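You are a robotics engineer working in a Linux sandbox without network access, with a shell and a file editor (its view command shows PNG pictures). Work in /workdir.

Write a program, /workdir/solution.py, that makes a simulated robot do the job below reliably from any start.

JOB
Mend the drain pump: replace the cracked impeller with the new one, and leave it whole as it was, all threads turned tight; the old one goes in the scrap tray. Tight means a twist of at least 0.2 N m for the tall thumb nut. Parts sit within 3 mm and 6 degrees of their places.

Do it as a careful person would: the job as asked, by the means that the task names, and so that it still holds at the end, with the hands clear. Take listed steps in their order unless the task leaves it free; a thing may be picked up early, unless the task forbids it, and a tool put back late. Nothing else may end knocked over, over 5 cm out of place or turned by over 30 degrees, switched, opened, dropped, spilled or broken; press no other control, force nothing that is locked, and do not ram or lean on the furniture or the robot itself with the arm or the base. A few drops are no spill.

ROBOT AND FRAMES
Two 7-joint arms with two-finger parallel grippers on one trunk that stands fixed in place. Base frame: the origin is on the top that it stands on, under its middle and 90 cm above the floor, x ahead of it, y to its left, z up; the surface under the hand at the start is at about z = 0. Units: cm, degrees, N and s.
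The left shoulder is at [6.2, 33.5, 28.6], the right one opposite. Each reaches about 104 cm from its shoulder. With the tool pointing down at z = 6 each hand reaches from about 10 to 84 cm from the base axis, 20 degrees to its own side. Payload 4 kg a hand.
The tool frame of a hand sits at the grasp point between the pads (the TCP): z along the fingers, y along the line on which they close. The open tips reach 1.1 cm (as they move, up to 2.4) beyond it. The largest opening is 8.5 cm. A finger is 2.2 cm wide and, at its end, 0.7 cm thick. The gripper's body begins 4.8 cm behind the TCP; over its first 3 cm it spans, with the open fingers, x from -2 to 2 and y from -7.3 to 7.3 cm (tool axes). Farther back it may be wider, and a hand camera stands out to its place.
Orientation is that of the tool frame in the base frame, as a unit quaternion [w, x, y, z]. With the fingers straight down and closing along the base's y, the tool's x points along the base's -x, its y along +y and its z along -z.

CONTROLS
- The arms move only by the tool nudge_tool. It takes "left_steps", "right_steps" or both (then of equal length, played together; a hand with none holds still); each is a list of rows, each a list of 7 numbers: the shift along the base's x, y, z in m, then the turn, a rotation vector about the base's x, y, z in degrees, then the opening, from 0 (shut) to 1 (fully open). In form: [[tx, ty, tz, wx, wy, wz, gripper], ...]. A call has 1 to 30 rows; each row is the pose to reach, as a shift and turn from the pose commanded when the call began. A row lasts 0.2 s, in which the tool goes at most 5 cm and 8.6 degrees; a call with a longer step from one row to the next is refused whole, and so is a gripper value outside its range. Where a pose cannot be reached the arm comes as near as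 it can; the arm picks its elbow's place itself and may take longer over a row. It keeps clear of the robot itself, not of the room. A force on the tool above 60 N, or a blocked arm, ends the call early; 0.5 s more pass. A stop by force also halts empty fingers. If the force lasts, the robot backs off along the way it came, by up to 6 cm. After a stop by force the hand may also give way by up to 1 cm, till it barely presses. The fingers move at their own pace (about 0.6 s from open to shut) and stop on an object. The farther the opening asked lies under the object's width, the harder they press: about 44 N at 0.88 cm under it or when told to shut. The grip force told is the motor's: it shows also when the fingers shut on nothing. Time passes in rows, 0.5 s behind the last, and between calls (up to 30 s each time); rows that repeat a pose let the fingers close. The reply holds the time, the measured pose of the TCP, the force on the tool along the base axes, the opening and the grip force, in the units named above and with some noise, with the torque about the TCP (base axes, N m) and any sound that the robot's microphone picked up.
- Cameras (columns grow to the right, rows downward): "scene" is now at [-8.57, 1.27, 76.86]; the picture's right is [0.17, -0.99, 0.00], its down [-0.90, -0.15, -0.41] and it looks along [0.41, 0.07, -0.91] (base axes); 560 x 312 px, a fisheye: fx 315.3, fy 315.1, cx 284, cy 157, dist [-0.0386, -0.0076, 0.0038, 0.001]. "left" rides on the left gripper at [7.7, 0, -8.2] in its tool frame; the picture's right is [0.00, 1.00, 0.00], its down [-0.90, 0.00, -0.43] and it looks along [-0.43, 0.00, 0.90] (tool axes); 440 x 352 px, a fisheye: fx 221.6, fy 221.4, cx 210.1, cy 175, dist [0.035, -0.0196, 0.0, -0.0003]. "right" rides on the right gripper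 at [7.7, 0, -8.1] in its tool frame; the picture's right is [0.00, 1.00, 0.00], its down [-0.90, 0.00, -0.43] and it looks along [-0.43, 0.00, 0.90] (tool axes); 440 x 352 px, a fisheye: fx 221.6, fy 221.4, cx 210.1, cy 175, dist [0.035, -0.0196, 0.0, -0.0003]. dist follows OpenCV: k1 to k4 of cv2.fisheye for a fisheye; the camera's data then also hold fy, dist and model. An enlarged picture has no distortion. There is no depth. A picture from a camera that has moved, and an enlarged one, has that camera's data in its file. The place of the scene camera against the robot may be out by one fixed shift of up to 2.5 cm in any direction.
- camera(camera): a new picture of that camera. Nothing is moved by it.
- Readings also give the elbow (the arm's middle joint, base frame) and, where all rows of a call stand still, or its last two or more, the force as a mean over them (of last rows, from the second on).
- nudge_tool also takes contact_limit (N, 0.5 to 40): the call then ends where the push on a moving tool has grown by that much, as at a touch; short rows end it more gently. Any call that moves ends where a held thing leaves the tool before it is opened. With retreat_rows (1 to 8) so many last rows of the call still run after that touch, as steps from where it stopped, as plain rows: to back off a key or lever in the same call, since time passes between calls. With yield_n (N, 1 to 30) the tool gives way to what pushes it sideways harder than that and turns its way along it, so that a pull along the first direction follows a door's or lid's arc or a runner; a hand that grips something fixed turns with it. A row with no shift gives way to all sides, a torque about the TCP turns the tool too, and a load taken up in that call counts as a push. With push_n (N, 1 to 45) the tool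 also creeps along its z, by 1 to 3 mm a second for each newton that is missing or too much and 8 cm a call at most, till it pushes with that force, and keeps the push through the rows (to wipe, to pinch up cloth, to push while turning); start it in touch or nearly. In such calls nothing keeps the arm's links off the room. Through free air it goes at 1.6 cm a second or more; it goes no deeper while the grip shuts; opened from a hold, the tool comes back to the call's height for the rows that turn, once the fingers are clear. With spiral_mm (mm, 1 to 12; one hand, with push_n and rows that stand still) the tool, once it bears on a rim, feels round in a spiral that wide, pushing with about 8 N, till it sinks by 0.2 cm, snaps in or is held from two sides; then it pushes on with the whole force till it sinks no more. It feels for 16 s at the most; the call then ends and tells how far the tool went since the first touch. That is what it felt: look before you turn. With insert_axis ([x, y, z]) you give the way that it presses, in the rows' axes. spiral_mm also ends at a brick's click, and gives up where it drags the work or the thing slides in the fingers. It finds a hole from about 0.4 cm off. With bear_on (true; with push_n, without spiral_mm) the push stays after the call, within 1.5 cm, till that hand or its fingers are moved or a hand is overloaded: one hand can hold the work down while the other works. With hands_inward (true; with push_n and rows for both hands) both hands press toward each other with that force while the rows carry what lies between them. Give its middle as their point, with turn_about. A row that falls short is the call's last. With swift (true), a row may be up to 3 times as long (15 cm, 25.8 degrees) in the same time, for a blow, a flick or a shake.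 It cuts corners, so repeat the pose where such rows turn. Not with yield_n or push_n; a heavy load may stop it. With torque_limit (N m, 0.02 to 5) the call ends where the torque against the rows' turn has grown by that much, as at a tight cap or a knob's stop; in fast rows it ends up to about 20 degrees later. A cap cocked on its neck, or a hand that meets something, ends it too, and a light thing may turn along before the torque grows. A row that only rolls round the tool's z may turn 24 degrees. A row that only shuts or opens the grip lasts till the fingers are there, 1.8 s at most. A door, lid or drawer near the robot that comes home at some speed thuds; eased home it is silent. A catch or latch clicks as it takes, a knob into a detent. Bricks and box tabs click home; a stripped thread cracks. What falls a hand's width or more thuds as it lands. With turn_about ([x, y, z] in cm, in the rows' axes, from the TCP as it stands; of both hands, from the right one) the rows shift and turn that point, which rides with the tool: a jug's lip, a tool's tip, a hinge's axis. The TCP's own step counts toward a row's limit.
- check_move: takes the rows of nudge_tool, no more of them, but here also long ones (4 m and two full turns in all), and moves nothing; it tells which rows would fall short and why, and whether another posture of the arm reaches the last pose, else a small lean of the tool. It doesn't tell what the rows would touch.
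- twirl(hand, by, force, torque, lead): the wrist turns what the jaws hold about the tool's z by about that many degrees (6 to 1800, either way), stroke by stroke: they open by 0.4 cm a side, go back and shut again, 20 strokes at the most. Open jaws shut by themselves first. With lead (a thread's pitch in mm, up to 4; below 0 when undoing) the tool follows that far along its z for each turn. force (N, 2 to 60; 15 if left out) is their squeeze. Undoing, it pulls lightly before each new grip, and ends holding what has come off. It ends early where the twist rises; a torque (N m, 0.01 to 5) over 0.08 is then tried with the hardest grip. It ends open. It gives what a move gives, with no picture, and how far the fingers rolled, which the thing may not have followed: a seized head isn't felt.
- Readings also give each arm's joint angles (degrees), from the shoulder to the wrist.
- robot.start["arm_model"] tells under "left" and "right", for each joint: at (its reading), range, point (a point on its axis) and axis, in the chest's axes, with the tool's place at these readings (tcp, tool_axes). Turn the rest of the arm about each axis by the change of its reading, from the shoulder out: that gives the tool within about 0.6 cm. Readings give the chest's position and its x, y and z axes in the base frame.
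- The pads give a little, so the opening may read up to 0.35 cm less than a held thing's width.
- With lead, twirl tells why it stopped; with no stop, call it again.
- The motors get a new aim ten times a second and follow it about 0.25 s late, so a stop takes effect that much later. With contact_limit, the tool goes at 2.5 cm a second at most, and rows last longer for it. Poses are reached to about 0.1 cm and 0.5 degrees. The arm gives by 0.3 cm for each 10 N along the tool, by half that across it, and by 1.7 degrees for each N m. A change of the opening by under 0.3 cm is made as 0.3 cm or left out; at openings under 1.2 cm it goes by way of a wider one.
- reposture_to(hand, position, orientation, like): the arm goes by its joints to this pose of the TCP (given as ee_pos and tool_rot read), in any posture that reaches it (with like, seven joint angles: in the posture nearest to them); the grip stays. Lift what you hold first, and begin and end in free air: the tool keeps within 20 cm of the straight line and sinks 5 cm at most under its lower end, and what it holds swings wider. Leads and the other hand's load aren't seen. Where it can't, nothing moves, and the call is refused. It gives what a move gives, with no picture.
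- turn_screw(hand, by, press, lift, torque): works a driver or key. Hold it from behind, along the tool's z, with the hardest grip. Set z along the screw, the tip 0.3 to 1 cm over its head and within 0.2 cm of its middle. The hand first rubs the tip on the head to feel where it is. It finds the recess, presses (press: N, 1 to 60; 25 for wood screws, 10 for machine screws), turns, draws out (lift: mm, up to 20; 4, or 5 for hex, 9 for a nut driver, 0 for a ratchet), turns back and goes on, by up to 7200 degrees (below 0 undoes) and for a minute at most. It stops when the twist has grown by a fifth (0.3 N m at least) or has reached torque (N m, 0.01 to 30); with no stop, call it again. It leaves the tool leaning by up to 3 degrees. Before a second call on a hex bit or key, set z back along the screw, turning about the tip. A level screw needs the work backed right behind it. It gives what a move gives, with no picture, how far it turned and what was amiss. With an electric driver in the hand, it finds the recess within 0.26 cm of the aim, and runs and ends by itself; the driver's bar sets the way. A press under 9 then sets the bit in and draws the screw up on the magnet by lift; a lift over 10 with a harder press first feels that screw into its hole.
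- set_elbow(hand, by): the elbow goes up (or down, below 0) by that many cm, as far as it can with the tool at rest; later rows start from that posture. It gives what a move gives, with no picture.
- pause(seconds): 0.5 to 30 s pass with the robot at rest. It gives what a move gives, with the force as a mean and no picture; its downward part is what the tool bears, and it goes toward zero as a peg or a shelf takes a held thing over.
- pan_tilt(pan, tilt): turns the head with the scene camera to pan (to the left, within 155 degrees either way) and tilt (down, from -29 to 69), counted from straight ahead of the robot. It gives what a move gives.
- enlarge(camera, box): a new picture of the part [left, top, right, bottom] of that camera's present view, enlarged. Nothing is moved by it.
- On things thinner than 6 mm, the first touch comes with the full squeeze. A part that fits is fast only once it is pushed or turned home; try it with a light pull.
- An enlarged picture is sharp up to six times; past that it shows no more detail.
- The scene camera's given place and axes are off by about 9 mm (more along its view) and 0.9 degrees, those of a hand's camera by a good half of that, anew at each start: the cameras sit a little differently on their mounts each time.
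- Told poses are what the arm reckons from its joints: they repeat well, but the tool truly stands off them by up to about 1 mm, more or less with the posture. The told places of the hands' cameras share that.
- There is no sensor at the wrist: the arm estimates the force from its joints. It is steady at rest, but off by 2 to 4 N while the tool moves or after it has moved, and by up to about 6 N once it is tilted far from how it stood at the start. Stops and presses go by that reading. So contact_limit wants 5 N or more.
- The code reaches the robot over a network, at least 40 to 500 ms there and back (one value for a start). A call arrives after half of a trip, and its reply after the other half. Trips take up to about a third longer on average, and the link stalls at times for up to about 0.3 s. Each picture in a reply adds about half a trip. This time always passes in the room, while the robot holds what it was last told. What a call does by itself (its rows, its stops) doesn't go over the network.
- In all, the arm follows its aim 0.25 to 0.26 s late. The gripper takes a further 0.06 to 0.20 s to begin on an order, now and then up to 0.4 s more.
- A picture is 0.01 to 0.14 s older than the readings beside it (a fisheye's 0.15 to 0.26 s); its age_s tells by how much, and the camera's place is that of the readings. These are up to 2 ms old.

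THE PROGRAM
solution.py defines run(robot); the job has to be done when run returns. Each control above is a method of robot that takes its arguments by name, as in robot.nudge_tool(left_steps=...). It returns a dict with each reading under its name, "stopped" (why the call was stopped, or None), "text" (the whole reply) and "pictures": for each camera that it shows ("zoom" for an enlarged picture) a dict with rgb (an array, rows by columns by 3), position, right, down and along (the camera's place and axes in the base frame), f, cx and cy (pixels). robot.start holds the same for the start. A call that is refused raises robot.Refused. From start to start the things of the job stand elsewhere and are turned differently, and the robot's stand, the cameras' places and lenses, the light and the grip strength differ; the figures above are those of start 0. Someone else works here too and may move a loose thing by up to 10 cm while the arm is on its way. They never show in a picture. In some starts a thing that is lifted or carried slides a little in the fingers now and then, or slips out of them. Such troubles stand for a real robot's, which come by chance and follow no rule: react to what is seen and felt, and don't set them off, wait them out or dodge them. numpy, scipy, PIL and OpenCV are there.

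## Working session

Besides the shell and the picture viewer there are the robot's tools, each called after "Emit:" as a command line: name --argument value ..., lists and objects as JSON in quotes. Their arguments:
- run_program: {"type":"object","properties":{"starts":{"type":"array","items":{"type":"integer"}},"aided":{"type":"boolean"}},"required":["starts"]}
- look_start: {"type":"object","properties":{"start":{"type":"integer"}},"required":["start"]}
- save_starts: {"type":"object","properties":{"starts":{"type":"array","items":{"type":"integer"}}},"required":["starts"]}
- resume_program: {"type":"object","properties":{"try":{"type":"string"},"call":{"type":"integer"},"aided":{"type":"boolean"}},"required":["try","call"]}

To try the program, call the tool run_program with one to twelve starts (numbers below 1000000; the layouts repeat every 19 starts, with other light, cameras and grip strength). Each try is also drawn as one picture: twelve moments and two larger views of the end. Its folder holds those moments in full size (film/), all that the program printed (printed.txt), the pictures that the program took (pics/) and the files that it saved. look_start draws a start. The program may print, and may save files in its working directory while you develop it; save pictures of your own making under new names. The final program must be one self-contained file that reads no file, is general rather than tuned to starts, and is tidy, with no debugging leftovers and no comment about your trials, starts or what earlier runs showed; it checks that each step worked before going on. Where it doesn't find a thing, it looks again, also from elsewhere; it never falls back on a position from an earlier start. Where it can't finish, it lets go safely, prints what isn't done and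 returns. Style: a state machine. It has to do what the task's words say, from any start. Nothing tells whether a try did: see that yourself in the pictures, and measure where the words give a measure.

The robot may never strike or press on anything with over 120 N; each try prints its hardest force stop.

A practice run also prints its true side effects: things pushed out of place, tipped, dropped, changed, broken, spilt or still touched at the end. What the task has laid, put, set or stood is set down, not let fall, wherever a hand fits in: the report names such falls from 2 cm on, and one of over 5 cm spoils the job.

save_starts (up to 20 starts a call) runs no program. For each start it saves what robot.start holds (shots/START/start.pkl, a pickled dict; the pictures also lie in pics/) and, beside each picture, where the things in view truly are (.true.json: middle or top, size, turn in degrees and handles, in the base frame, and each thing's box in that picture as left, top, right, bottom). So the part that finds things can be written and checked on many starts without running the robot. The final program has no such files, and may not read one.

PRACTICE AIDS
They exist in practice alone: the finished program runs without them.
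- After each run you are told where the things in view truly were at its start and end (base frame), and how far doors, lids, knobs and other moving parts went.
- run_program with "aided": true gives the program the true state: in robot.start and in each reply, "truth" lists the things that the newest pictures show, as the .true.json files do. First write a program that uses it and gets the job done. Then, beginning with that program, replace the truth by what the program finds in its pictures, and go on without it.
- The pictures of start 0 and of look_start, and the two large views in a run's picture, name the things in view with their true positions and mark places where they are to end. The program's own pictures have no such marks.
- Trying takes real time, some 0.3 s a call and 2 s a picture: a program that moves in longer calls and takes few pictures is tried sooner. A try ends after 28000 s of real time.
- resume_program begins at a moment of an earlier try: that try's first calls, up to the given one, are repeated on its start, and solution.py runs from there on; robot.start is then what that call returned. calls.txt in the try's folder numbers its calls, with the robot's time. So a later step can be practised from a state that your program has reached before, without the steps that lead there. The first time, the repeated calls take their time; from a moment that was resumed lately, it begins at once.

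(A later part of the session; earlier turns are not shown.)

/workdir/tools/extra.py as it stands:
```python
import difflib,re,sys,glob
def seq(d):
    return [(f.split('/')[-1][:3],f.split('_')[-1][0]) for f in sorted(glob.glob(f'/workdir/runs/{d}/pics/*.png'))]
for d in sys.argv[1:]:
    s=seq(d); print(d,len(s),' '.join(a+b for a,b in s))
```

Emit:
run_program --starts '[2068,2074,3001,3002,3003,3004,3005,3006,3007,3008,3009,3010]' --aided false

```text
start 2068: the program ran to its end; ended at 1866 s after 397 calls; force stops 0; side effects: none; picture: runs/035_start2068/film.png
truly, at the start (base frame, cm): pump motor middle [33.5, 11.0, 5.4], turned -90.0 degrees; new impeller middle [31.5, -20.0, 1.8], turned -90.0 degrees; pump housing middle [33.6, 11.0, 10.4], turned -90.0 degrees; tall thumb nut middle [38.9, 11.0, 9.9], turned -90.0 degrees; tall thumb nut middle [31.2, 15.9, 9.9], turned -90.0 degrees; tall thumb nut middle [31.2, 6.1, 9.9], turned -90.0 degrees; scrap top [28.5, 30.0, 1.3], turned -90.0 degrees; starch trigger middle [45.4, 60.3, 18.1], turned to -0.0 degrees (shut 0.0, open 20.0); stain remover trigger middle [61.5, 59.7, 18.1], turned to -0.0 degrees (shut 0.0, open 20.0); starch spray bottle middle [48.9, 61.0, 11.6], turned -170.0 degrees; leaflet middle [59.0, -12.8, 13.7], turned -90.0 degrees; blue project board middle [34.5, 11.0, 0.5], turned -90.0 degrees; iron heat dial middle [62.5, 28.5, 7.9], turned to 0.0 degrees (shut 0.0, open 270.0); stain remover spray bottle middle [64.9, 60.9, 11.6], turned -160.0 degrees; iron plug middle [72.8, -5.0, 17.2], turned -90.0 degrees; clothes brush middle [31.0, 61.0, 1.8], turned -176.0 degrees
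truly, at the end (base frame, cm): pump motor middle [33.6, 11.0, 5.4], turned -90.0 degrees; new impeller middle [33.6, 10.9, 8.2], turned -90.0 degrees; pump housing middle [33.8, 10.9, 10.4], turned -90.0 degrees; shaft cap middle [33.6, 11.0, 9.9], turned -89.0 degrees; tall thumb nut middle [39.0, 11.0, 9.9], turned -106.0 degrees; tall thumb nut middle [31.3, 15.9, 9.9], turned -125.0 degrees; tall thumb nut middle [31.4, 6.1, 9.9], turned -109.0 degrees; cracked impeller middle [28.6, 30.1, 2.2], turned -50.0 degrees; scrap top [28.5, 30.0, 1.3], turned -90.0 degrees; starch trigger middle [45.4, 60.3, 18.1], turned to -0.0 degrees (shut 0.0, open 20.0); starch spray bottle middle [48.9, 61.0, 11.6], turned -170.0 degrees; blue project board middle [34.5, 11.0, 0.5], turned -90.0 degrees; scrap tray middle [28.5, 30.0, 2.3], turned -90.0 degrees; clothes brush middle [31.0, 61.0, 1.8], turned -176.0 degrees; stain remover trigger middle [61.5, 59.7, 18.1], turned to -0.0 degrees (shut 0.0, open 20.0); iron heat dial middle [62.5, 28.5, 7.9], turned to 0.0 degrees (shut 0.0, open 270.0)
truly, parts that move: starch trigger turns from 0 (shut) to 20 (open) degrees: -0 at the start, -0 to -0 on the way, -0 at the end; stain remover trigger turns from 0 (shut) to 20 (open) degrees: -0 at the start, -0 to -0 on the way, -0 at the end; iron heat dial turns from 0 (shut) to 270 (open) degrees: 0 at the start, 0 to 0 on the way, 0 at the end; steamer lid turns from 0 (shut) to 95 (open) degrees: -0 at the start, -0 to -0 on the way, -0 at the end; steam button slides from 0 (shut) to 3 (open) mm: -0 at the start, -0 to -0 on the way, -0 at the end; steamer switch turns from 0 (shut) to 50 (open) degrees: -0 at the start, -0 to -0 on the way, -0 at the end

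start 2074: the program ran to its end; ended at 1805 s after 371 calls; force stops 0; side effects: none; picture: runs/035_start2074/film.png
truly, at the start (base frame, cm): pump motor middle [33.5, 11.0, 5.4], turned -90.0 degrees; new impeller middle [31.5, -20.0, 1.8], turned -90.0 degrees; pump housing middle [33.6, 11.0, 10.4], turned -90.0 degrees; shaft cap middle [33.5, 11.0, 9.9], turned -90.0 degrees; tall thumb nut middle [38.9, 11.0, 9.9], turned -90.0 degrees; tall thumb nut middle [31.2, 15.9, 9.9], turned -90.0 degrees; tall thumb nut middle [31.2, 6.1, 9.9], turned -90.0 degrees; cracked impeller middle [33.5, 11.0, 8.2], turned -90.0 degrees; scrap top [28.5, 30.0, 1.3], turned -90.0 degrees; starch trigger middle [45.4, 60.3, 18.1], turned to -0.0 degrees (shut 0.0, open 20.0); stain remover trigger middle [61.5, 59.7, 18.1], turned to -0.0 degrees (shut 0.0, open 20.0); starch spray bottle middle [48.9, 61.0, 11.6], turned -170.0 degrees; blue project board middle [34.5, 11.0, 0.5], turned -90.0 degrees; leaflet middle [59.0, -12.8, 13.7], turned -90.0 degrees; iron heat dial middle [62.5, 28.5, 7.9], turned to 0.0 degrees (shut 0.0, open 270.0); stain remover spray bottle middle [64.9, 60.9, 11.6], turned -160.0 degrees
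truly, at the end (base frame, cm): pump motor middle [33.6, 10.9, 5.4], turned -90.0 degrees; new impeller middle [33.5, 10.9, 8.2], turned -90.0 degrees; pump housing middle [33.6, 11.0, 10.4], turned -90.0 degrees; shaft cap middle [33.6, 10.9, 9.9], turned -91.0 degrees; tall thumb nut middle [39.0, 10.9, 9.9], turned -110.0 degrees; tall thumb nut middle [31.3, 15.8, 9.9], turned -129.0 degrees; tall thumb nut middle [31.3, 6.0, 9.9], turned -117.0 degrees; cracked impeller middle [28.5, 30.0, 2.2], turned -50.0 degrees; scrap top [28.5, 30.0, 1.3], turned -90.0 degrees; starch trigger middle [45.4, 60.3, 18.1], turned to -0.0 degrees (shut 0.0, open 20.0); starch spray bottle middle [48.9, 61.0, 11.6], turned -170.0 degrees; blue project board middle [34.5, 11.0, 0.5], turned -90.0 degrees; scrap tray middle [28.5, 30.0, 2.3], turned -90.0 degrees; clothes brush middle [31.0, 61.0, 1.8], turned -176.0 degrees; stain remover trigger middle [61.5, 59.7, 18.1], turned to -0.0 degrees (shut 0.0, open 20.0); iron heat dial middle [62.5, 28.5, 7.9], turned to 0.0 degrees (shut 0.0, open 270.0)
truly, parts that move: starch trigger turns from 0 (shut) to 20 (open) degrees: -0 at the start, -0 to -0 on the way, -0 at the end; stain remover trigger turns from 0 (shut) to 20 (open) degrees: -0 at the start, -0 to -0 on the way, -0 at the end; iron heat dial turns from 0 (shut) to 270 (open) degrees: 0 at the start, 0 to 0 on the way, 0 at the end; steamer lid turns from 0 (shut) to 95 (open) degrees: -0 at the start, -0 to -0 on the way, -0 at the end; steam button slides from 0 (shut) to 3 (open) mm: -0 at the start, -0 to -0 on the way, -0 at the end

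start 3001: the program ran to its end; ended at 1728 s after 384 calls; force stops 0; side effects: none; picture: runs/035_start3001/film.png
truly, at the start (base frame, cm): pump motor middle [27.2, 11.4, 5.4], turned -91.0 degrees; new impeller middle [24.7, -19.6, 1.8], turned -91.0 degrees; pump housing middle [27.2, 11.4, 10.4], turned -91.0 degrees; shaft cap middle [27.2, 11.4, 9.9], turned -91.0 degrees; tall thumb nut middle [32.6, 11.3, 9.9], turned -91.0 degrees; tall thumb nut middle [25.0, 16.3, 9.9], turned -91.0 degrees; tall thumb nut middle [24.8, 6.5, 9.9], turned -91.0 degrees; cracked impeller middle [27.2, 11.4, 8.2], turned -91.0 degrees; scrap top [22.5, 30.5, 1.3], turned -91.0 degrees; starch trigger middle [40.4, 60.3, 18.1], turned to -0.0 degrees (shut 0.0, open 20.0); stain remover trigger middle [56.5, 59.7, 18.1], turned to -0.0 degrees (shut 0.0, open 20.0); leaflet middle [54.0, -12.8, 13.7], turned -90.0 degrees; starch spray bottle middle [43.9, 61.0, 11.6], turned -170.0 degrees; blue project board middle [28.2, 11.4, 0.5], turned -91.0 degrees; iron plug middle [67.8, -5.0, 17.2], turned -90.0 degrees; stain remover spray bottle middle [59.9, 60.9, 11.6], turned -160.0 degrees
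truly, at the end (base frame, cm): pump motor middle [27.2, 11.3, 5.4], turned -91.0 degrees; new impeller middle [27.2, 11.3, 8.2], turned -91.0 degrees; pump housing middle [27.3, 11.4, 10.4], turned -91.0 degrees; shaft cap middle [27.2, 11.3, 9.9], turned -91.0 degrees; tall thumb nut middle [32.6, 11.3, 9.9], turned -125.0 degrees; tall thumb nut middle [25.0, 16.3, 9.9], turned -127.0 degrees; tall thumb nut middle [24.9, 6.5, 9.9], turned -126.0 degrees; cracked impeller middle [22.5, 30.4, 2.2], turned -51.0 degrees; scrap top [22.5, 30.5, 1.3], turned -91.0 degrees; starch trigger middle [40.4, 60.3, 18.1], turned to -0.0 degrees (shut 0.0, open 20.0); starch spray bottle middle [43.9, 61.0, 11.6], turned -170.0 degrees; stain remover trigger middle [56.5, 59.7, 18.1], turned to -0.0 degrees (shut 0.0, open 20.0); blue project board middle [28.2, 11.4, 0.5], turned -91.0 degrees; scrap tray middle [22.5, 30.5, 2.3], turned -91.0 degrees; clothes brush middle [26.0, 61.0, 1.8], turned -176.0 degrees; iron heat dial middle [57.5, 28.5, 7.9], turned to 0.0 degrees (shut 0.0, open 270.0)
truly, parts that move: starch trigger turns from 0 (shut) to 20 (open) degrees: -0 at the start, -0 to -0 on the way, -0 at the end; stain remover trigger turns from 0 (shut) to 20 (open) degrees: -0 at the start, -0 to -0 on the way, -0 at the end; iron heat dial turns from 0 (shut) to 270 (open) degrees: 0 at the start, 0 to 0 on the way, 0 at the end; steamer lid turns from 0 (shut) to 95 (open) degrees: -0 at the start, -0 to -0 on the way, -0 at the end; steam button slides from 0 (shut) to 3 (open) mm: -0 at the start, -0 to -0 on the way, -0 at the end; steamer switch turns from 0 (shut) to 50 (open) degrees: -0 at the start, -0 to -0 on the way, -0 at the end

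start 3002: the program ran to its end; ended at 1776 s after 397 calls; force stops 0; side effects: none; picture: runs/035_start3002/film.png
truly, at the start (base frame, cm): pump motor middle [28.5, 11.0, 5.4], turned -90.0 degrees; new impeller middle [26.5, -20.0, 1.8], turned -90.0 degrees; pump housing middle [28.6, 11.0, 10.4], turned -90.0 degrees; shaft cap middle [28.5, 11.0, 9.9], turned -90.0 degrees; tall thumb nut middle [33.9, 11.0, 9.9], turned -90.0 degrees; tall thumb nut middle [26.2, 15.9, 9.9], turned -90.0 degrees; tall thumb nut middle [26.2, 6.1, 9.9], turned -90.0 degrees; cracked impeller middle [28.5, 11.0, 8.2], turned -90.0 degrees; scrap top [23.5, 30.0, 1.3], turned -90.0 degrees; starch trigger middle [40.4, 60.3, 18.1], turned to -0.0 degrees (shut 0.0, open 20.0); stain remover trigger middle [56.5, 59.7, 18.1], turned to -0.0 degrees (shut 0.0, open 20.0); starch spray bottle middle [43.9, 61.0, 11.6], turned -170.0 degrees; stain remover spray bottle middle [59.9, 60.9, 11.6], turned -160.0 degrees; leaflet middle [54.0, -12.8, 13.7], turned -90.0 degrees; blue project board middle [29.5, 11.0, 0.5], turned -90.0 degrees; iron plug middle [67.8, -5.0, 17.2], turned -90.0 degrees
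truly, at the end (base frame, cm): pump motor middle [28.6, 11.0, 5.4], turned -89.0 degrees; new impeller middle [28.5, 11.0, 8.2], turned -89.0 degrees; pump housing middle [28.7, 11.1, 10.4], turned -89.0 degrees; shaft cap middle [28.6, 11.0, 9.9], turned -92.0 degrees; tall thumb nut middle [34.0, 11.1, 9.9], turned -106.0 degrees; tall thumb nut middle [26.2, 15.9, 9.9], turned -130.0 degrees; tall thumb nut middle [26.4, 6.1, 9.9], turned -124.0 degrees; cracked impeller middle [23.5, 30.0, 2.2], turned -50.0 degrees; scrap top [23.5, 30.0, 1.3], turned -90.0 degrees; starch trigger middle [40.4, 60.3, 18.1], turned to -0.0 degrees (shut 0.0, open 20.0); starch spray bottle middle [43.9, 61.0, 11.6], turned -170.0 degrees; stain remover trigger middle [56.5, 59.7, 18.1], turned to -0.0 degrees (shut 0.0, open 20.0); blue project board middle [29.5, 11.0, 0.5], turned -90.0 degrees; scrap tray middle [23.5, 30.0, 2.3], turned -90.0 degrees; clothes brush middle [26.0, 61.0, 1.8], turned -176.0 degrees; iron heat dial middle [57.5, 28.5, 7.9], turned to 0.0 degrees (shut 0.0, open 270.0)
truly, parts that move: starch trigger turns from 0 (shut) to 20 (open) degrees: -0 at the start, -0 to -0 on the way, -0 at the end; stain remover trigger turns from 0 (shut) to 20 (open) degrees: -0 at the start, -0 to -0 on the way, -0 at the end; iron heat dial turns from 0 (shut) to 270 (open) degrees: 0 at the start, 0 to 0 on the way, 0 at the end; steamer lid turns from 0 (shut) to 95 (open) degrees: -0 at the start, -0 to -0 on the way, -0 at the end; steamer switch turns from 0 (shut) to 50 (open) degrees: -0 at the start, -0 to -0 on the way, -0 at the end

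start 3003: the program ran to its end; ended at 1864 s after 414 calls; force stops 0; side effects: none; picture: runs/035_start3003/film.png
truly, at the start (base frame, cm): pump motor middle [28.5, 11.0, 5.4], turned -90.0 degrees; new impeller middle [26.5, -20.0, 1.8], turned -90.0 degrees; pump housing middle [28.6, 11.0, 10.4], turned -90.0 degrees; shaft cap middle [28.5, 11.0, 9.9], turned -90.0 degrees; tall thumb nut middle [33.9, 11.0, 9.9], turned -90.0 degrees; tall thumb nut middle [26.2, 15.9, 9.9], turned -90.0 degrees; tall thumb nut middle [26.2, 6.1, 9.9], turned -90.0 degrees; cracked impeller middle [28.5, 11.0, 8.2], turned -90.0 degrees; scrap top [23.5, 30.0, 1.3], turned -90.0 degrees; starch trigger middle [40.4, 60.4, 18.1], turned to -0.0 degrees (shut 0.0, open 20.0); stain remover trigger middle [56.5, 59.7, 18.1], turned to -0.0 degrees (shut 0.0, open 20.0); leaflet middle [54.0, -12.8, 13.7], turned -90.0 degrees; starch spray bottle middle [43.9, 61.0, 11.6], turned -170.0 degrees; blue project board middle [29.5, 11.0, 0.5], turned -90.0 degrees; iron plug middle [67.8, -5.0, 17.2], turned -90.0 degrees; iron cord middle [62.2, 1.9, 3.4]
truly, at the end (base frame, cm): pump motor middle [28.6, 11.0, 5.4], turned -90.0 degrees; new impeller middle [28.6, 11.0, 8.2], turned -90.0 degrees; pump housing middle [28.6, 11.0, 10.4], turned -90.0 degrees; shaft cap middle [28.6, 11.0, 9.9], turned -32.0 degrees; tall thumb nut middle [34.0, 11.0, 9.9], turned -100.0 degrees; tall thumb nut middle [26.3, 15.9, 9.9], turned -125.0 degrees; tall thumb nut middle [26.3, 6.1, 9.9], turned -131.0 degrees; cracked impeller middle [23.5, 30.1, 2.2], turned -50.0 degrees; scrap top [23.5, 30.0, 1.3], turned -90.0 degrees; starch trigger middle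 [40.4, 60.4, 18.1], turned to -0.0 degrees (shut 0.0, open 20.0); starch spray bottle middle [43.9, 61.0, 11.6], turned -170.0 degrees; stain remover trigger middle [56.5, 59.7, 18.1], turned to -0.0 degrees (shut 0.0, open 20.0); blue project board middle [29.5, 11.0, 0.5], turned -90.0 degrees; scrap tray middle [23.5, 30.0, 2.3], turned -90.0 degrees; clothes brush middle [26.0, 61.0, 1.8], turned -176.0 degrees; iron heat dial middle [57.5, 28.5, 7.9], turned to 0.0 degrees (shut 0.0, open 270.0)
truly, parts that move: starch trigger turns from 0 (shut) to 20 (open) degrees: -0 at the start, -0 to -0 on the way, -0 at the end; stain remover trigger turns from 0 (shut) to 20 (open) degrees: -0 at the start, -0 to -0 on the way, -0 at the end; iron heat dial turns from 0 (shut) to 270 (open) degrees: 0 at the start, 0 to 0 on the way, 0 at the end; steamer lid turns from 0 (shut) to 95 (open) degrees: -0 at the start, -0 to -0 on the way, -0 at the end

start 3004: the program ran to its end; ended at 1740 s after 376 calls; force stops 0; side effects: none; picture: runs/035_start3004/film.png
truly, at the start (base frame, cm): pump motor middle [28.5, 11.0, 5.4], turned -90.0 degrees; new impeller middle [26.5, -20.0, 1.8], turned -90.0 degrees; pump housing middle [28.6, 11.0, 10.4], turned -90.0 degrees; shaft cap middle [28.5, 11.0, 9.9], turned -90.0 degrees; tall thumb nut middle [33.9, 11.0, 9.9], turned -90.0 degrees; tall thumb nut middle [26.2, 15.9, 9.9], turned -90.0 degrees; tall thumb nut middle [26.2, 6.1, 9.9], turned -90.0 degrees; scrap top [23.5, 30.0, 1.3], turned -90.0 degrees; starch trigger middle [40.4, 60.3, 18.1], turned to -0.0 degrees (shut 0.0, open 20.0); stain remover trigger middle [56.5, 59.7, 18.1], turned to -0.0 degrees (shut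 0.0, open 20.0); starch spray bottle middle [43.9, 61.0, 11.6], turned -170.0 degrees; leaflet middle [54.0, -12.8, 13.7], turned -90.0 degrees; iron plug middle [67.8, -5.0, 17.2], turned -90.0 degrees; iron heat dial middle [57.5, 28.5, 7.9], turned to 0.0 degrees (shut 0.0, open 270.0); stain remover spray bottle middle [59.9, 60.9, 11.6], turned -160.0 degrees; blue project board middle [29.5, 11.0, 0.5], turned -90.0 degrees
truly, at the end (base frame, cm): pump motor middle [28.5, 11.1, 5.4], turned -90.0 degrees; new impeller middle [28.5, 11.1, 8.2], turned -90.0 degrees; pump housing middle [28.5, 11.1, 10.4], turned -90.0 degrees; shaft cap middle [28.5, 11.1, 9.9], turned 50.0 degrees; tall thumb nut middle [33.9, 11.1, 9.9], turned -117.0 degrees; tall thumb nut middle [26.2, 15.9, 9.9], turned -125.0 degrees; tall thumb nut middle [26.2, 6.2, 9.9], turned -155.0 degrees; cracked impeller middle [23.5, 30.1, 2.2], turned -50.0 degrees; scrap top [23.5, 30.0, 1.3], turned -90.0 degrees; starch trigger middle [40.4, 60.3, 18.1], turned to -0.0 degrees (shut 0.0, open 20.0); starch spray bottle middle [43.9, 61.0, 11.6], turned -170.0 degrees; stain remover trigger middle [56.5, 59.7, 18.1], turned to -0.0 degrees (shut 0.0, open 20.0); blue project board middle [29.5, 11.0, 0.5], turned -90.0 degrees; scrap tray middle [23.5, 30.0, 2.3], turned -90.0 degrees; clothes brush middle [26.0, 61.0, 1.8], turned -176.0 degrees; iron heat dial middle [57.5, 28.5, 7.9], turned to 0.0 degrees (shut 0.0, open 270.0)
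truly, parts that move: starch trigger turns from 0 (shut) to 20 (open) degrees: -0 at the start, -0 to -0 on the way, -0 at the end; stain remover trigger turns from 0 (shut) to 20 (open) degrees: -0 at the start, -0 to -0 on the way, -0 at the end; iron heat dial turns from 0 (shut) to 270 (open) degrees: 0 at the start, 0 to 0 on the way, 0 at the end; steamer lid turns from 0 (shut) to 95 (open) degrees: -0 at the start, -0 to -0 on the way, -0 at the end; steam button slides from 0 (shut) to 3 (open) mm: -0 at the start, -0 to -0 on the way, -0 at the end; steamer switch turns from 0 (shut) to 50 (open) degrees: -0 at the start, -0 to -0 on the way, -0 at the end

start 3005: the program ran to its end; ended at 1709 s after 372 calls; force stops 0; side effects: none; picture: runs/035_start3005/film.png
truly, at the start (base frame, cm): pump motor middle [33.5, 11.0, 5.4], turned -90.0 degrees; new impeller middle [31.5, -20.0, 1.8], turned -90.0 degrees; pump housing middle [33.6, 11.0, 10.4], turned -90.0 degrees; tall thumb nut middle [38.9, 11.0, 9.9], turned -90.0 degrees; tall thumb nut middle [31.2, 15.9, 9.9], turned -90.0 degrees; tall thumb nut middle [31.2, 6.1, 9.9], turned -90.0 degrees; scrap top [28.5, 30.0, 1.3], turned -90.0 degrees; starch trigger middle [45.4, 60.3, 18.1], turned to -0.0 degrees (shut 0.0, open 20.0); stain remover trigger middle [61.5, 59.7, 18.1], turned to -0.0 degrees (shut 0.0, open 20.0); leaflet middle [59.0, -12.8, 13.7], turned -90.0 degrees; starch spray bottle middle [48.9, 61.0, 11.6], turned -170.0 degrees; blue project board middle [34.5, 11.0, 0.5], turned -90.0 degrees; iron plug middle [72.8, -5.0, 17.2], turned -90.0 degrees; iron heat dial middle [62.5, 28.5, 7.9], turned to 0.0 degrees (shut 0.0, open 270.0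); stain remover spray bottle middle [64.9, 60.9, 11.6], turned -160.0 degrees; iron cord middle [67.2, 1.9, 3.4]
truly, at the end (base frame, cm): pump motor middle [33.6, 11.0, 5.4], turned -90.0 degrees; new impeller middle [33.6, 11.0, 8.2], turned -90.0 degrees; pump housing middle [33.7, 11.1, 10.4], turned -90.0 degrees; shaft cap middle [33.6, 11.0, 9.9], turned 85.0 degrees; tall thumb nut middle [39.0, 11.0, 9.9], turned -114.0 degrees; tall thumb nut middle [31.3, 15.9, 9.9], turned -125.0 degrees; tall thumb nut middle [31.3, 6.1, 9.9], turned -128.0 degrees; cracked impeller middle [28.6, 30.1, 2.2], turned -50.0 degrees; scrap top [28.5, 30.0, 1.3], turned -90.0 degrees; starch trigger middle [45.4, 60.3, 18.1], turned to -0.0 degrees (shut 0.0, open 20.0); starch spray bottle middle [48.9, 61.0, 11.6], turned -170.0 degrees; blue project board middle [34.5, 11.0, 0.5], turned -90.0 degrees; scrap tray middle [28.5, 30.0, 2.3], turned -90.0 degrees; clothes brush middle [31.0, 61.0, 1.8], turned -176.0 degrees; stain remover trigger middle [61.5, 59.7, 18.1], turned to -0.0 degrees (shut 0.0, open 20.0); iron heat dial middle [62.5, 28.5, 7.9], turned to 0.0 degrees (shut 0.0, open 270.0)
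truly, parts that move: starch trigger turns from 0 (shut) to 20 (open) degrees: -0 at the start, -0 to -0 on the way, -0 at the end; stain remover trigger turns from 0 (shut) to 20 (open) degrees: -0 at the start, -0 to -0 on the way, -0 at the end; iron heat dial turns from 0 (shut) to 270 (open) degrees: 0 at the start, 0 to 0 on the way, 0 at the end; steamer lid turns from 0 (shut) to 95 (open) degrees: -0 at the start, -0 to -0 on the way, -0 at the end; steam button slides from 0 (shut) to 3 (open) mm: -0 at the start, -0 to -0 on the way, -0 at the end

start 3006: the program ran to its end; ended at 1725 s after 367 calls; force stops 0; side effects: none; picture: runs/035_start3006/film.png
truly, at the start (base frame, cm): pump motor middle [33.5, 11.0, 5.4], turned -90.0 degrees; new impeller middle [31.5, -20.0, 1.8], turned -90.0 degrees; pump housing middle [33.6, 11.0, 10.4], turned -90.0 degrees; tall thumb nut middle [38.9, 11.0, 9.9], turned -90.0 degrees; tall thumb nut middle [31.2, 15.9, 9.9], turned -90.0 degrees; tall thumb nut middle [31.2, 6.1, 9.9], turned -90.0 degrees; scrap top [28.5, 30.0, 1.3], turned -90.0 degrees; starch trigger middle [45.4, 60.3, 18.1], turned to -0.0 degrees (shut 0.0, open 20.0); stain remover trigger middle [61.5, 59.7, 18.1], turned to -0.0 degrees (shut 0.0, open 20.0); starch spray bottle middle [48.9, 61.0, 11.6], turned -170.0 degrees; stain remover spray bottle middle [64.9, 60.9, 11.6], turned -160.0 degrees; leaflet middle [59.0, -12.8, 13.7], turned -90.0 degrees; blue project board middle [34.5, 11.0, 0.5], turned -90.0 degrees; clothes brush middle [31.0, 61.0, 1.8], turned -176.0 degrees; iron plug middle [72.8, -5.0, 17.2], turned -90.0 degrees; iron heat dial middle [62.5, 28.5, 7.9], turned to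 0.0 degrees (shut 0.0, open 270.0)
truly, at the end (base frame, cm): pump motor middle [33.5, 11.1, 5.4], turned -90.0 degrees; new impeller middle [33.5, 11.0, 8.2], turned -90.0 degrees; pump housing middle [33.5, 11.1, 10.4], turned -90.0 degrees; shaft cap middle [33.5, 11.1, 9.9], turned 50.0 degrees; tall thumb nut middle [38.9, 11.1, 9.9], turned -112.0 degrees; tall thumb nut middle [31.2, 15.9, 9.9], turned -127.0 degrees; tall thumb nut middle [31.3, 6.1, 9.9], turned -116.0 degrees; cracked impeller middle [28.6, 30.0, 2.2], turned -50.0 degrees; scrap top [28.5, 30.0, 1.3], turned -90.0 degrees; starch trigger middle [45.4, 60.3, 18.1], turned to -0.0 degrees (shut 0.0, open 20.0); starch spray bottle middle [48.9, 61.0, 11.6], turned -170.0 degrees; blue project board middle [34.5, 11.0, 0.5], turned -90.0 degrees; scrap tray middle [28.5, 30.0, 2.3], turned -90.0 degrees; clothes brush middle [31.0, 61.0, 1.8], turned -176.0 degrees; stain remover trigger middle [61.5, 59.7, 18.1], turned to -0.0 degrees (shut 0.0, open 20.0); iron heat dial middle [62.5, 28.5, 7.9], turned to 0.0 degrees (shut 0.0, open 270.0)
truly, parts that move: starch trigger turns from 0 (shut) to 20 (open) degrees: -0 at the start, -0 to -0 on the way, -0 at the end; stain remover trigger turns from 0 (shut) to 20 (open) degrees: -0 at the start, -0 to -0 on the way, -0 at the end; iron heat dial turns from 0 (shut) to 270 (open) degrees: 0 at the start, 0 to 0 on the way, 0 at the end; steamer lid turns from 0 (shut) to 95 (open) degrees: -0 at the start, -0 to -0 on the way, -0 at the end; steamer switch turns from 0 (shut) to 50 (open) degrees: -0 at the start, -0 to -0 on the way, -0 at the end; steam button slides from 0 (shut) to 3 (open) mm: -0 at the start, -0 to -0 on the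 way, -0 at the end

start 3007: the program ran to its end; ended at 1723 s after 386 calls; force stops 0; side effects: none; picture: runs/035_start3007/film.png
truly, at the start (base frame, cm): pump motor middle [28.5, 11.0, 5.4], turned -90.0 degrees; new impeller middle [26.5, -20.0, 1.8], turned -90.0 degrees; pump housing middle [28.6, 11.0, 10.4], turned -90.0 degrees; shaft cap middle [28.5, 11.0, 9.9], turned -90.0 degrees; tall thumb nut middle [33.9, 11.0, 9.9], turned -90.0 degrees; tall thumb nut middle [26.2, 15.9, 9.9], turned -90.0 degrees; tall thumb nut middle [26.2, 6.1, 9.9], turned -90.0 degrees; cracked impeller middle [28.5, 11.0, 8.2], turned -90.0 degrees; scrap top [23.5, 30.0, 1.3], turned -90.0 degrees; starch trigger middle [40.4, 60.3, 18.1], turned to -0.0 degrees (shut 0.0, open 20.0); leaflet middle [54.0, -12.8, 13.7], turned -90.0 degrees; stain remover trigger middle [56.5, 59.7, 18.1], turned to -0.0 degrees (shut 0.0, open 20.0); blue project board middle [29.5, 11.0, 0.5], turned -90.0 degrees; starch spray bottle middle [43.9, 61.0, 11.6], turned -170.0 degrees; iron heat dial middle [57.5, 28.5, 7.9], turned to 0.0 degrees (shut 0.0, open 270.0); iron cord middle [62.2, 1.9, 3.4]
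truly, at the end (base frame, cm): pump motor middle [28.6, 11.0, 5.4], turned -90.0 degrees; new impeller middle [28.6, 11.1, 8.2], turned -90.0 degrees; pump housing middle [28.7, 11.1, 10.4], turned -90.0 degrees; shaft cap middle [28.6, 11.0, 9.9], turned -90.0 degrees; tall thumb nut middle [34.0, 11.0, 9.9], turned -106.0 degrees; tall thumb nut middle [26.4, 16.0, 9.9], turned -130.0 degrees; tall thumb nut middle [26.3, 6.2, 9.9], turned -140.0 degrees; cracked impeller middle [23.6, 30.2, 2.2], turned -50.0 degrees; scrap top [23.5, 30.0, 1.3], turned -90.0 degrees; starch trigger middle [40.4, 60.3, 18.1], turned to -0.0 degrees (shut 0.0, open 20.0); starch spray bottle middle [43.9, 61.0, 11.6], turned -170.0 degrees; stain remover trigger middle [56.5, 59.7, 18.1], turned to -0.0 degrees (shut 0.0, open 20.0); blue project board middle [29.5, 11.0, 0.5], turned -90.0 degrees; scrap tray middle [23.5, 30.0, 2.3], turned -90.0 degrees; clothes brush middle [26.0, 61.0, 1.8], turned -176.0 degrees; iron heat dial middle [57.5, 28.5, 7.9], turned to 0.0 degrees (shut 0.0, open 270.0)
truly, parts that move: starch trigger turns from 0 (shut) to 20 (open) degrees: -0 at the start, -0 to -0 on the way, -0 at the end; stain remover trigger turns from 0 (shut) to 20 (open) degrees: -0 at the start, -0 to -0 on the way, -0 at the end; iron heat dial turns from 0 (shut) to 270 (open) degrees: 0 at the start, 0 to 0 on the way, 0 at the end; steamer lid turns from 0 (shut) to 95 (open) degrees: -0 at the start, -0 to -0 on the way, -0 at the end; steam button slides from 0 (shut) to 3 (open) mm: -0 at the start, -0 to -0 on the way, -0 at the end

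start 3008: the program ran to its end; ended at 1732 s after 389 calls; force stops 0; side effects: none; picture: runs/035_start3008/film.png
truly, at the start (base frame, cm): pump motor middle [28.2, 11.5, 5.4], turned -90.0 degrees; new impeller middle [26.0, -19.5, 1.8], turned -90.0 degrees; pump housing middle [28.3, 11.5, 10.4], turned -90.0 degrees; tall thumb nut middle [33.6, 11.5, 9.9], turned -90.0 degrees; tall thumb nut middle [26.0, 16.4, 9.9], turned -90.0 degrees; tall thumb nut middle [25.9, 6.6, 9.9], turned -90.0 degrees; scrap top [23.3, 30.5, 1.3], turned -90.0 degrees; starch trigger middle [40.4, 60.3, 18.1], turned to -0.0 degrees (shut 0.0, open 20.0); leaflet middle [54.0, -12.8, 13.7], turned -90.0 degrees; stain remover trigger middle [56.5, 59.7, 18.1], turned to -0.0 degrees (shut 0.0, open 20.0); starch spray bottle middle [43.9, 61.0, 11.6], turned -170.0 degrees; iron plug middle [67.8, -5.0, 17.2], turned -90.0 degrees; blue project board middle [29.2, 11.5, 0.5], turned -90.0 degrees; iron cord middle [62.2, 1.9, 3.4]; clothes brush middle [26.0, 61.0, 1.8], turned -176.0 degrees; stain remover spray bottle middle [59.9, 60.9, 11.6], turned -160.0 degrees
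truly, at the end (base frame, cm): pump motor middle [28.3, 11.5, 5.4], turned -90.0 degrees; new impeller middle [28.3, 11.5, 8.2], turned -91.0 degrees; pump housing middle [28.4, 11.5, 10.4], turned -90.0 degrees; shaft cap middle [28.3, 11.5, 9.9], turned -113.0 degrees; tall thumb nut middle [33.7, 11.5, 9.9], turned -112.0 degrees; tall thumb nut middle [26.0, 16.4, 9.9], turned -129.0 degrees; tall thumb nut middle [26.0, 6.6, 9.9], turned -137.0 degrees; cracked impeller middle [23.3, 30.6, 2.2], turned -50.0 degrees; scrap top [23.4, 30.5, 1.3], turned -90.0 degrees; starch trigger middle [40.4, 60.3, 18.1], turned to -0.0 degrees (shut 0.0, open 20.0); starch spray bottle middle [43.9, 61.0, 11.6], turned -170.0 degrees; stain remover trigger middle [56.5, 59.7, 18.1], turned to -0.0 degrees (shut 0.0, open 20.0); blue project board middle [29.2, 11.5, 0.5], turned -90.0 degrees; scrap tray middle [23.4, 30.5, 2.3], turned -90.0 degrees; clothes brush middle [26.0, 61.0, 1.8], turned -176.0 degrees; iron heat dial middle [57.5, 28.5, 7.9], turned to 0.0 degrees (shut 0.0, open 270.0)
truly, parts that move: starch trigger turns from 0 (shut) to 20 (open) degrees: -0 at the start, -0 to -0 on the way, -0 at the end; stain remover trigger turns from 0 (shut) to 20 (open) degrees: -0 at the start, -0 to -0 on the way, -0 at the end; iron heat dial turns from 0 (shut) to 270 (open) degrees: 0 at the start, 0 to 0 on the way, 0 at the end; steamer lid turns from 0 (shut) to 95 (open) degrees: -0 at the start, -0 to -0 on the way, -0 at the end; steam button slides from 0 (shut) to 3 (open) mm: -0 at the start, -0 to -0 on the way, -0 at the end

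start 3009: the program ran to its end; ended at 1825 s after 399 calls; force stops 0; side effects: none; picture: runs/035_start3009/film.png
truly, at the start (base frame, cm): pump motor middle [28.5, 11.0, 5.4], turned -90.0 degrees; new impeller middle [26.5, -20.0, 1.8], turned -90.0 degrees; pump housing middle [28.6, 11.0, 10.4], turned -90.0 degrees; shaft cap middle [28.5, 11.0, 9.9], turned -90.0 degrees; tall thumb nut middle [33.9, 11.0, 9.9], turned -90.0 degrees; tall thumb nut middle [26.2, 15.9, 9.9], turned -90.0 degrees; tall thumb nut middle [26.2, 6.1, 9.9], turned -90.0 degrees; cracked impeller middle [28.5, 11.0, 8.2], turned -90.0 degrees; scrap top [23.5, 30.0, 1.3], turned -90.0 degrees; starch trigger middle [40.4, 60.3, 18.1], turned to -0.0 degrees (shut 0.0, open 20.0); stain remover trigger middle [56.5, 59.7, 18.1], turned to -0.0 degrees (shut 0.0, open 20.0); starch spray bottle middle [43.9, 61.0, 11.6], turned -170.0 degrees; stain remover spray bottle middle [59.9, 60.9, 11.6], turned -160.0 degrees; leaflet middle [54.0, -12.8, 13.7], turned -90.0 degrees; iron plug middle [67.8, -5.0, 17.2], turned -90.0 degrees; blue project board middle [29.5, 11.0, 0.5], turned -90.0 degrees
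truly, at the end (base frame, cm): pump motor middle [28.6, 11.0, 5.4], turned -90.0 degrees; new impeller middle [28.6, 11.0, 8.2], turned -91.0 degrees; pump housing middle [28.7, 11.0, 10.4], turned -91.0 degrees; shaft cap middle [28.6, 11.0, 9.9], turned 70.0 degrees; tall thumb nut middle [34.0, 10.9, 9.9], turned -104.0 degrees; tall thumb nut middle [26.3, 15.9, 9.9], turned 172.0 degrees; tall thumb nut middle [26.3, 6.1, 9.9], turned -131.0 degrees; cracked impeller middle [23.6, 30.1, 2.2], turned -50.0 degrees; scrap top [23.5, 30.0, 1.3], turned -90.0 degrees; starch trigger middle [40.4, 60.3, 18.1], turned to -0.0 degrees (shut 0.0, open 20.0); starch spray bottle middle [43.9, 61.0, 11.6], turned -170.0 degrees; stain remover trigger middle [56.5, 59.7, 18.1], turned to -0.0 degrees (shut 0.0, open 20.0); blue project board middle [29.5, 11.0, 0.5], turned -90.0 degrees; scrap tray middle [23.5, 30.0, 2.3], turned -90.0 degrees; clothes brush middle [26.0, 61.0, 1.8], turned -176.0 degrees; iron heat dial middle [57.5, 28.5, 7.9], turned to 0.0 degrees (shut 0.0, open 270.0)
truly, parts that move: starch trigger turns from 0 (shut) to 20 (open) degrees: -0 at the start, -0 to -0 on the way, -0 at the end; stain remover trigger turns from 0 (shut) to 20 (open) degrees: -0 at the start, -0 to -0 on the way, -0 at the end; iron heat dial turns from 0 (shut) to 270 (open) degrees: 0 at the start, 0 to 0 on the way, 0 at the end; steamer lid turns from 0 (shut) to 95 (open) degrees: -0 at the start, -0 to -0 on the way, -0 at the end; steam button slides from 0 (shut) to 3 (open) mm: -0 at the start, -0 to -0 on the way, -0 at the end

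start 3010: the program ran to its end; ended at 1699 s after 364 calls; force stops 0; side effects: none; picture: runs/035_start3010/film.png
truly, at the start (base frame, cm): pump motor middle [28.5, 11.0, 5.4], turned -90.0 degrees; new impeller middle [26.5, -20.0, 1.8], turned -90.0 degrees; pump housing middle [28.6, 11.0, 10.4], turned -90.0 degrees; shaft cap middle [28.5, 11.0, 9.9], turned -90.0 degrees; tall thumb nut middle [33.9, 11.0, 9.9], turned -90.0 degrees; tall thumb nut middle [26.2, 15.9, 9.9], turned -90.0 degrees; tall thumb nut middle [26.2, 6.1, 9.9], turned -90.0 degrees; cracked impeller middle [28.5, 11.0, 8.2], turned -90.0 degrees; scrap top [23.5, 30.0, 1.3], turned -90.0 degrees; starch trigger middle [40.4, 60.3, 18.1], turned to -0.0 degrees (shut 0.0, open 20.0); stain remover trigger middle [56.5, 59.7, 18.1], turned to -0.0 degrees (shut 0.0, open 20.0); starch spray bottle middle [43.9, 61.0, 11.6], turned -170.0 degrees; leaflet middle [54.0, -12.8, 13.7], turned -90.0 degrees; iron plug middle [67.8, -5.0, 17.2], turned -90.0 degrees; stain remover spray bottle middle [59.9, 60.9, 11.6], turned -160.0 degrees; blue project board middle [29.5, 11.0, 0.5], turned -90.0 degrees
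truly, at the end (base frame, cm): pump motor middle [28.5, 11.0, 5.4], turned -90.0 degrees; new impeller middle [28.5, 11.0, 8.2], turned -90.0 degrees; pump housing middle [28.6, 11.1, 10.4], turned -90.0 degrees; shaft cap middle [28.5, 11.0, 9.9], turned -90.0 degrees; tall thumb nut middle [33.9, 11.0, 9.9], turned -100.0 degrees; tall thumb nut middle [26.3, 15.9, 9.9], turned -128.0 degrees; tall thumb nut middle [26.3, 6.1, 9.9], turned -122.0 degrees; cracked impeller middle [23.6, 30.0, 2.2], turned -50.0 degrees; scrap top [23.5, 30.0, 1.3], turned -90.0 degrees; starch trigger middle [40.4, 60.3, 18.1], turned to -0.0 degrees (shut 0.0, open 20.0); starch spray bottle middle [43.9, 61.0, 11.6], turned -170.0 degrees; stain remover trigger middle [56.5, 59.7, 18.1], turned to -0.0 degrees (shut 0.0, open 20.0); blue project board middle [29.5, 11.0, 0.5], turned -90.0 degrees; scrap tray middle [23.5, 30.0, 2.3], turned -90.0 degrees; clothes brush middle [26.0, 61.0, 1.8], turned -176.0 degrees; iron heat dial middle [57.5, 28.5, 7.9], turned to 0.0 degrees (shut 0.0, open 270.0)
truly, parts that move: starch trigger turns from 0 (shut) to 20 (open) degrees: -0 at the start, -0 to -0 on the way, -0 at the end; stain remover trigger turns from 0 (shut) to 20 (open) degrees: -0 at the start, -0 to -0 on the way, -0 at the end; iron heat dial turns from 0 (shut) to 270 (open) degrees: 0 at the start, 0 to 0 on the way, 0 at the end; steamer lid turns from 0 (shut) to 95 (open) degrees: -0 at the start, -0 to -0 on the way, -0 at the end; steam button slides from 0 (shut) to 3 (open) mm: -0 at the start, -0 to -0 on the way, -0 at the end; steamer switch turns from 0 (shut) to 50 (open) degrees: -0 at the start, -0 to -0 on the way, -0 at the end
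```

```bash
cd /workdir; md5sum solution.py dev/solution_v9.py runs/035_start3009/solution.py; wc -c runs/035_*/printed.txt; python3 tools/extra.py 035_start2068 035_start3001 035_start3002 035_start3003 035_start3004 035_start3007 035_start3008 035_start3009 | cut -c1-900; grep -n "THREAD_PITCH =\|THREAD_LENGTH\b.*=" src/1_shapes.py; grep -h "YAW" runs/*/log.txt | cut -c1-150 | head -40
```

```text
35f328873d3e5c2497d1e502bc0a8ca3  solution.py
35f328873d3e5c2497d1e502bc0a8ca3  dev/solution_v9.py
35f328873d3e5c2497d1e502bc0a8ca3  runs/035_start3009/solution.py
0 runs/035_start2068/printed.txt
0 runs/035_start2074/printed.txt
0 runs/035_start3001/printed.txt
0 runs/035_start3002/printed.txt
0 runs/035_start3003/printed.txt
0 runs/035_start3004/printed.txt
0 runs/035_start3005/printed.txt
0 runs/035_start3006/printed.txt
0 runs/035_start3007/printed.txt
0 runs/035_start3008/printed.txt
0 runs/035_start3009/printed.txt
0 runs/035_start3010/printed.txt
0 total
035_start2068 128 000l 000r 000s 005r 006r 007z 010z 012z 015z 017z 021r 022z 023r 025z 028z 031z 034z 036z 039z 055z 056r 067z 069z 070r 073z 089z 090r 101z 103z 104r 106z 122z 123r 133z 135z 136r 138z 145z 146r 155z 157z 158r 161z 167z 168r 177z 179z 180r 182z 188z 189z 190r 202z 204z 205r 209z 215z 216z 217r 219z 220z 226z 227z 229z 230r 232z 238z 239z 240r 242z 243z 256z 257z 259z 260r 262z 269z 270z 272z 273z 274z 276r 277z 279z 282z 284z 286z 289z 295z 296z 297r 300z 301z 309z 310z 312z 313r 317z 323z 324z 325r 327z 328z 348z 349z 351z 352r 356z 362z 363z 364r 366z 367z 386z 387z 389z 390r 394z 400z 401z 402r 405z 406z 425z 426z 428z 429z 430z
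035_start3001 120 000l 000r 000s 005r 006r 007z 010z 012z 015z 017z 021r 022z 023r 024z 028z 031z 034z 036z 040z 056z 057r 068z 070z 071r 073z 090z 091r 100z 103z 104r 106z 122z 123r 133z 135z 136r 138z 145z 146r 155z 157z 158r 160z 166z 167r 176z 179z 180r 182z 188z 189z 190r 199z 201z 202r 206z 213z 214z 215r 217z 218z 224z 225z 227z 228r 230z 236z 237z 238r 240z 241z 254z 255z 257z 258r 260z 266z 267z 268r 270z 271z 279z 280z 282z 283r 286z 293z 294z 295r 297z 298z 318z 319z 321z 322r 325z 331z 332z 333r 335z 336z 344z 345z 354z 355z 375z 376z 378z 379r 382z 389z 390z 391r 393z 394z 413z 414z 416z 417z 418z
035_start3002 130 000l 000r 000s 005r 006r 007z 010z 012z 015z 017z 021r 022z 023r 025z 028z 031z 034z 036z 039z 058z 059r 070z 072z 073r 075z 092z 093r 102z 104z 105r 109z 125z 126r 135z 137z 138r 140z 146z 147r 157z 159z 160r 162z 168z 169r 177z 179z 180r 182z 189z 190z 191r 200z 202z 203r 207z 213z 214z 215r 218z 219z 226z 227z 229z 230r 233z 237z 238z 239z 241z 242z 243z 245z 247r 248z 250z 252z 254z 256z 259z 265z 266z 267r 270z 271z 283z 284z 286z 287r 289z 295z 296z 297r 299z 300z 309z 310z 312z 313r 316z 322z 323z 324r 327z 328z 349z 350z 352z 353r 357z 363z 364z 365r 367z 368z 388z 389z 391z 392r 396z 402z 403z 404r 406z 407z 427z 428z 430z 431z 432z
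035_start3003 134 000l 000r 000s 005r 006r 007z 010z 012z 015z 017z 021r 022z 023r 025z 028z 031z 034z 036z 039z 058z 059r 070z 072z 073r 077z 093z 094r 104z 107z 108r 110z 127z 128r 139z 141z 142r 144z 150z 151r 161z 163z 165r 167z 173z 174r 182z 184z 185r 187z 193z 194z 195r 205z 207z 208r 212z 218z 219z 220r 223z 224z 233z 234z 236z 237z 245z 246z 248z 249r 251z 254z 255z 256z 258z 259z 260z 262z 264r 265z 267z 270z 272z 274z 277z 283z 284z 285r 288z 289z 301z 302z 304z 305r 309z 315z 316z 317r 319z 320z 328z 329z 331z 332r 335z 341z 342z 343r 346z 347z 367z 369z 371z 372r 375z 381z 382z 383r 386z 387z 407z 408z 410z 411r 414z 420z 421z 422r 424z 425z 445z 446z 448z 449z 450z
035_start3004 116 000l 000r 000s 005r 006r 007z 010z 012z 015z 017z 021r 022z 023r 025z 028z 031z 034z 036z 039z 055z 056r 067z 069z 070r 072z 092z 093r 102z 104z 105r 107z 123z 124r 134z 136z 137r 139z 146z 147r 156z 158z 159r 161z 167z 168r 179z 182z 183r 186z 192z 193z 194r 203z 205z 206r 209z 216z 217z 218r 220z 221z 230z 231z 233z 234r 237z 243z 244z 245r 248z 249z 262z 263z 265z 266r 268z 274z 275z 276r 278z 279z 287z 288z 290z 291r 295z 302z 303z 304r 306z 307z 328z 329z 331z 332r 335z 341z 342z 343r 345z 346z 366z 367z 369z 370r 374z 380z 381z 382r 384z 385z 405z 406z 408z 409z 410z
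035_start3007 120 000l 000r 000s 005r 006r 007z 010z 012z 015z 017z 021r 022z 023r 024z 028z 031z 034z 036z 040z 055z 056r 067z 069z 070r 072z 089z 090r 099z 101z 102r 106z 122z 123r 133z 135z 136r 138z 144z 145r 155z 157z 158r 160z 166z 167r 175z 177z 178r 180z 187z 188z 189r 198z 200z 201r 204z 210z 211z 212r 214z 215z 223z 224z 226z 227r 230z 236z 237z 238r 240z 241z 253z 254z 256z 257r 259z 266z 267z 268r 270z 271z 278z 279z 281z 282r 285z 291z 292z 293r 295z 296z 304z 305z 326z 327z 329z 330r 334z 340z 341z 342r 344z 345z 353z 354z 374z 375z 377z 378r 383z 389z 390z 391r 393z 394z 415z 416z 418z 419z 420z
035_start3008 120 000l 000r 000s 005r 006r 007z 010z 012z 015z 017z 021r 022z 023r 025z 028z 031z 034z 036z 042z 057z 058r 069z 071z 072r 074z 092z 093r 102z 104z 105r 107z 123z 124r 134z 136z 137r 139z 145z 146r 156z 158z 159r 161z 167z 168r 176z 178z 179r 181z 188z 189z 190r 199z 201z 202r 205z 211z 212z 213r 215z 216z 225z 226z 234z 235z 244z 245z 247z 248r 250z 256z 257z 258r 260z 261z 274z 275z 277z 278r 281z 287z 288z 289r 291z 292z 300z 301z 303z 304r 307z 314z 315z 316r 318z 319z 340z 341z 343z 344r 348z 354z 355z 356r 358z 359z 378z 379z 381z 382r 387z 393z 394z 395r 398z 399z 418z 419z 421z 422z 423z
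035_start3009 124 000l 000r 000s 005r 006r 007z 010z 012z 015z 017z 021r 022z 023r 025z 028z 031z 034z 036z 040z 056z 057r 068z 070z 071r 074z 095z 097z 099z 101r 102z 104z 106z 109z 111z 114z 132z 133r 143z 145z 146r 148z 154z 155r 165z 167z 168r 170z 177z 178r 186z 188z 189r 191z 197z 198z 199r 209z 211z 212r 215z 221z 222z 223r 225z 226z 235z 236z 238z 239r 243z 250z 251z 252r 255z 256z 268z 269z 271z 272r 274z 280z 281z 282r 285z 286z 293z 294z 296z 297r 300z 306z 307z 308r 310z 311z 333z 334z 336z 337r 340z 346z 347z 348r 350z 351z 360z 361z 381z 382z 384z 385r 388z 394z 395z 396r 399z 400z 408z 409z 428z 429z 431z 432z 433z
238:THREAD_PITCH = 1.0                      # mm
239:THREAD_LENGTH = 0.6
YAW start -90.0 [33.9, 11.0, 9.9] motor -90.0 Tz 0.15 tool yaw -61.5
YAW loosened 0.0 [33.9, 11.0, 9.9] motor -90.0 Tz 0.07 tool yaw 27.3
YAW twirl 0.1 -83.0 [33.9, 11.0, 9.9] motor -90.0 Tz 0.06 tool yaw -186.3
YAW twirl 0.2 -98.0 [34.0, 11.0, 9.9] motor -90.0 Tz 0.13 tool yaw -200.2
YAW twirl 0.3 -101.0 [34.0, 11.0, 9.9] motor -90.0 Tz 0.05 tool yaw -204.6
YAW twirl 0.3 -105.0 [34.1, 11.0, 9.9] motor -90.0 Tz -0.01 tool yaw -209.2
YAW twirl 0.4 -119.0 [34.2, 11.0, 9.9] motor -90.0 Tz 0.22 tool yaw -224.0
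YAW twirl 0.5 -122.0 [34.3, 11.0, 9.9] motor -90.0 Tz 0.02 tool yaw -228.9
YAW twirl 0.6 -124.0 [34.4, 10.9, 9.9] motor -90.0 Tz 0.05 tool yaw -147.6
YAW twirl 0.8 -126.0 [34.5, 10.9, 9.9] motor -90.0 Tz 0.05 tool yaw -167.3
YAW start -90.0 [33.6, 11.5, 9.9] motor -90.0 Tz 0.0 tool yaw -61.1
YAW loosened -1.0 [33.6, 11.5, 9.9] motor -90.0 Tz -0.03 tool yaw 27.6
YAW step 0 -21.0 [33.6, 11.5, 9.9] motor -90.0 Tz 0.11 tool yaw -120.7
YAW step 1 -40.0 [33.6, 11.5, 9.9] motor -90.0 Tz 0.06 tool yaw -140.5
YAW step 2 -60.0 [33.6, 11.5, 9.9] motor -90.0 Tz 0.06 tool yaw -160.5
YAW step 3 -65.0 [33.6, 11.5, 9.9] motor -90.0 Tz 0.06 tool yaw -165.5
YAW step 4 -70.0 [33.6, 11.5, 9.9] motor -90.0 Tz 0.11 tool yaw -170.6
YAW step 5 -75.0 [33.6, 11.5, 9.9] motor -90.0 Tz 0.0 tool yaw -175.8
YAW step 6 -80.0 [33.6, 11.5, 9.9] motor -90.0 Tz 0.04 tool yaw -180.6
YAW step 7 -84.0 [33.6, 11.5, 9.9] motor -90.0 Tz -0.11 tool yaw -185.6
YAW step 8 -89.0 [33.6, 11.5, 9.9] motor -90.0 Tz -0.17 tool yaw -190.6
YAW step 9 -94.0 [33.7, 11.5, 9.9] motor -90.0 Tz -0.16 tool yaw -195.3
YAW step 10 -98.0 [33.7, 11.5, 9.9] motor -90.0 Tz 0.13 tool yaw -200.6
YAW step 11 -102.0 [33.7, 11.5, 9.9] motor -90.0 Tz 0.08 tool yaw -205.3
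YAW step 12 -106.0 [33.7, 11.5, 9.9] motor -90.0 Tz 0.2 tool yaw -210.5
YAW step 13 -110.0 [33.7, 11.4, 9.9] motor -90.0 Tz 0.25 tool yaw -215.3
YAW step 14 -113.0 [33.8, 11.4, 9.9] motor -91.0 Tz 0.3 tool yaw -220.3
YAW step 15 -117.0 [33.8, 11.4, 9.9] motor -91.0 Tz 0.39 tool yaw -225.3
YAW open -117.0 [33.8, 11.4, 9.9] motor -91.0 Tz 0.05 tool yaw -225.3
```

```bash
cd /workdir && for s in 3009 3010 3004; do echo $s; awk '{d=$2-p; p=$2; if($4=="twirl") printf "%s:%.0fs ", $1, d} END{print ""}' runs/035_start$s/calls.txt; done
```

```text
3009
34:75s 36:69s 38:68s 63:67s 65:69s 67:69s 69:19s 98:66s 100:68s 102:69s 104:19s 294:63s 295:71s 297:38s 298:12s 299:13s 339:63s 341:70s 343:38s 344:11s 345:13s 385:63s 386:71s 388:37s 389:11s 390:13s 
3010
33:74s 35:68s 37:66s 62:66s 64:70s 66:69s 68:18s 94:74s 96:68s 98:67s 281:64s 283:59s 284:52s 285:11s 286:13s 316:64s 317:71s 319:39s 320:11s 321:13s 351:64s 352:71s 353:38s 354:11s 355:13s 
3004
33:74s 35:68s 37:66s 62:66s 64:69s 66:68s 68:18s 92:74s 94:68s 96:66s 289:63s 291:72s 293:38s 294:11s 295:13s 325:63s 327:70s 329:37s 330:11s 331:12s 361:63s 363:59s 365:52s 366:11s 367:12s 
```

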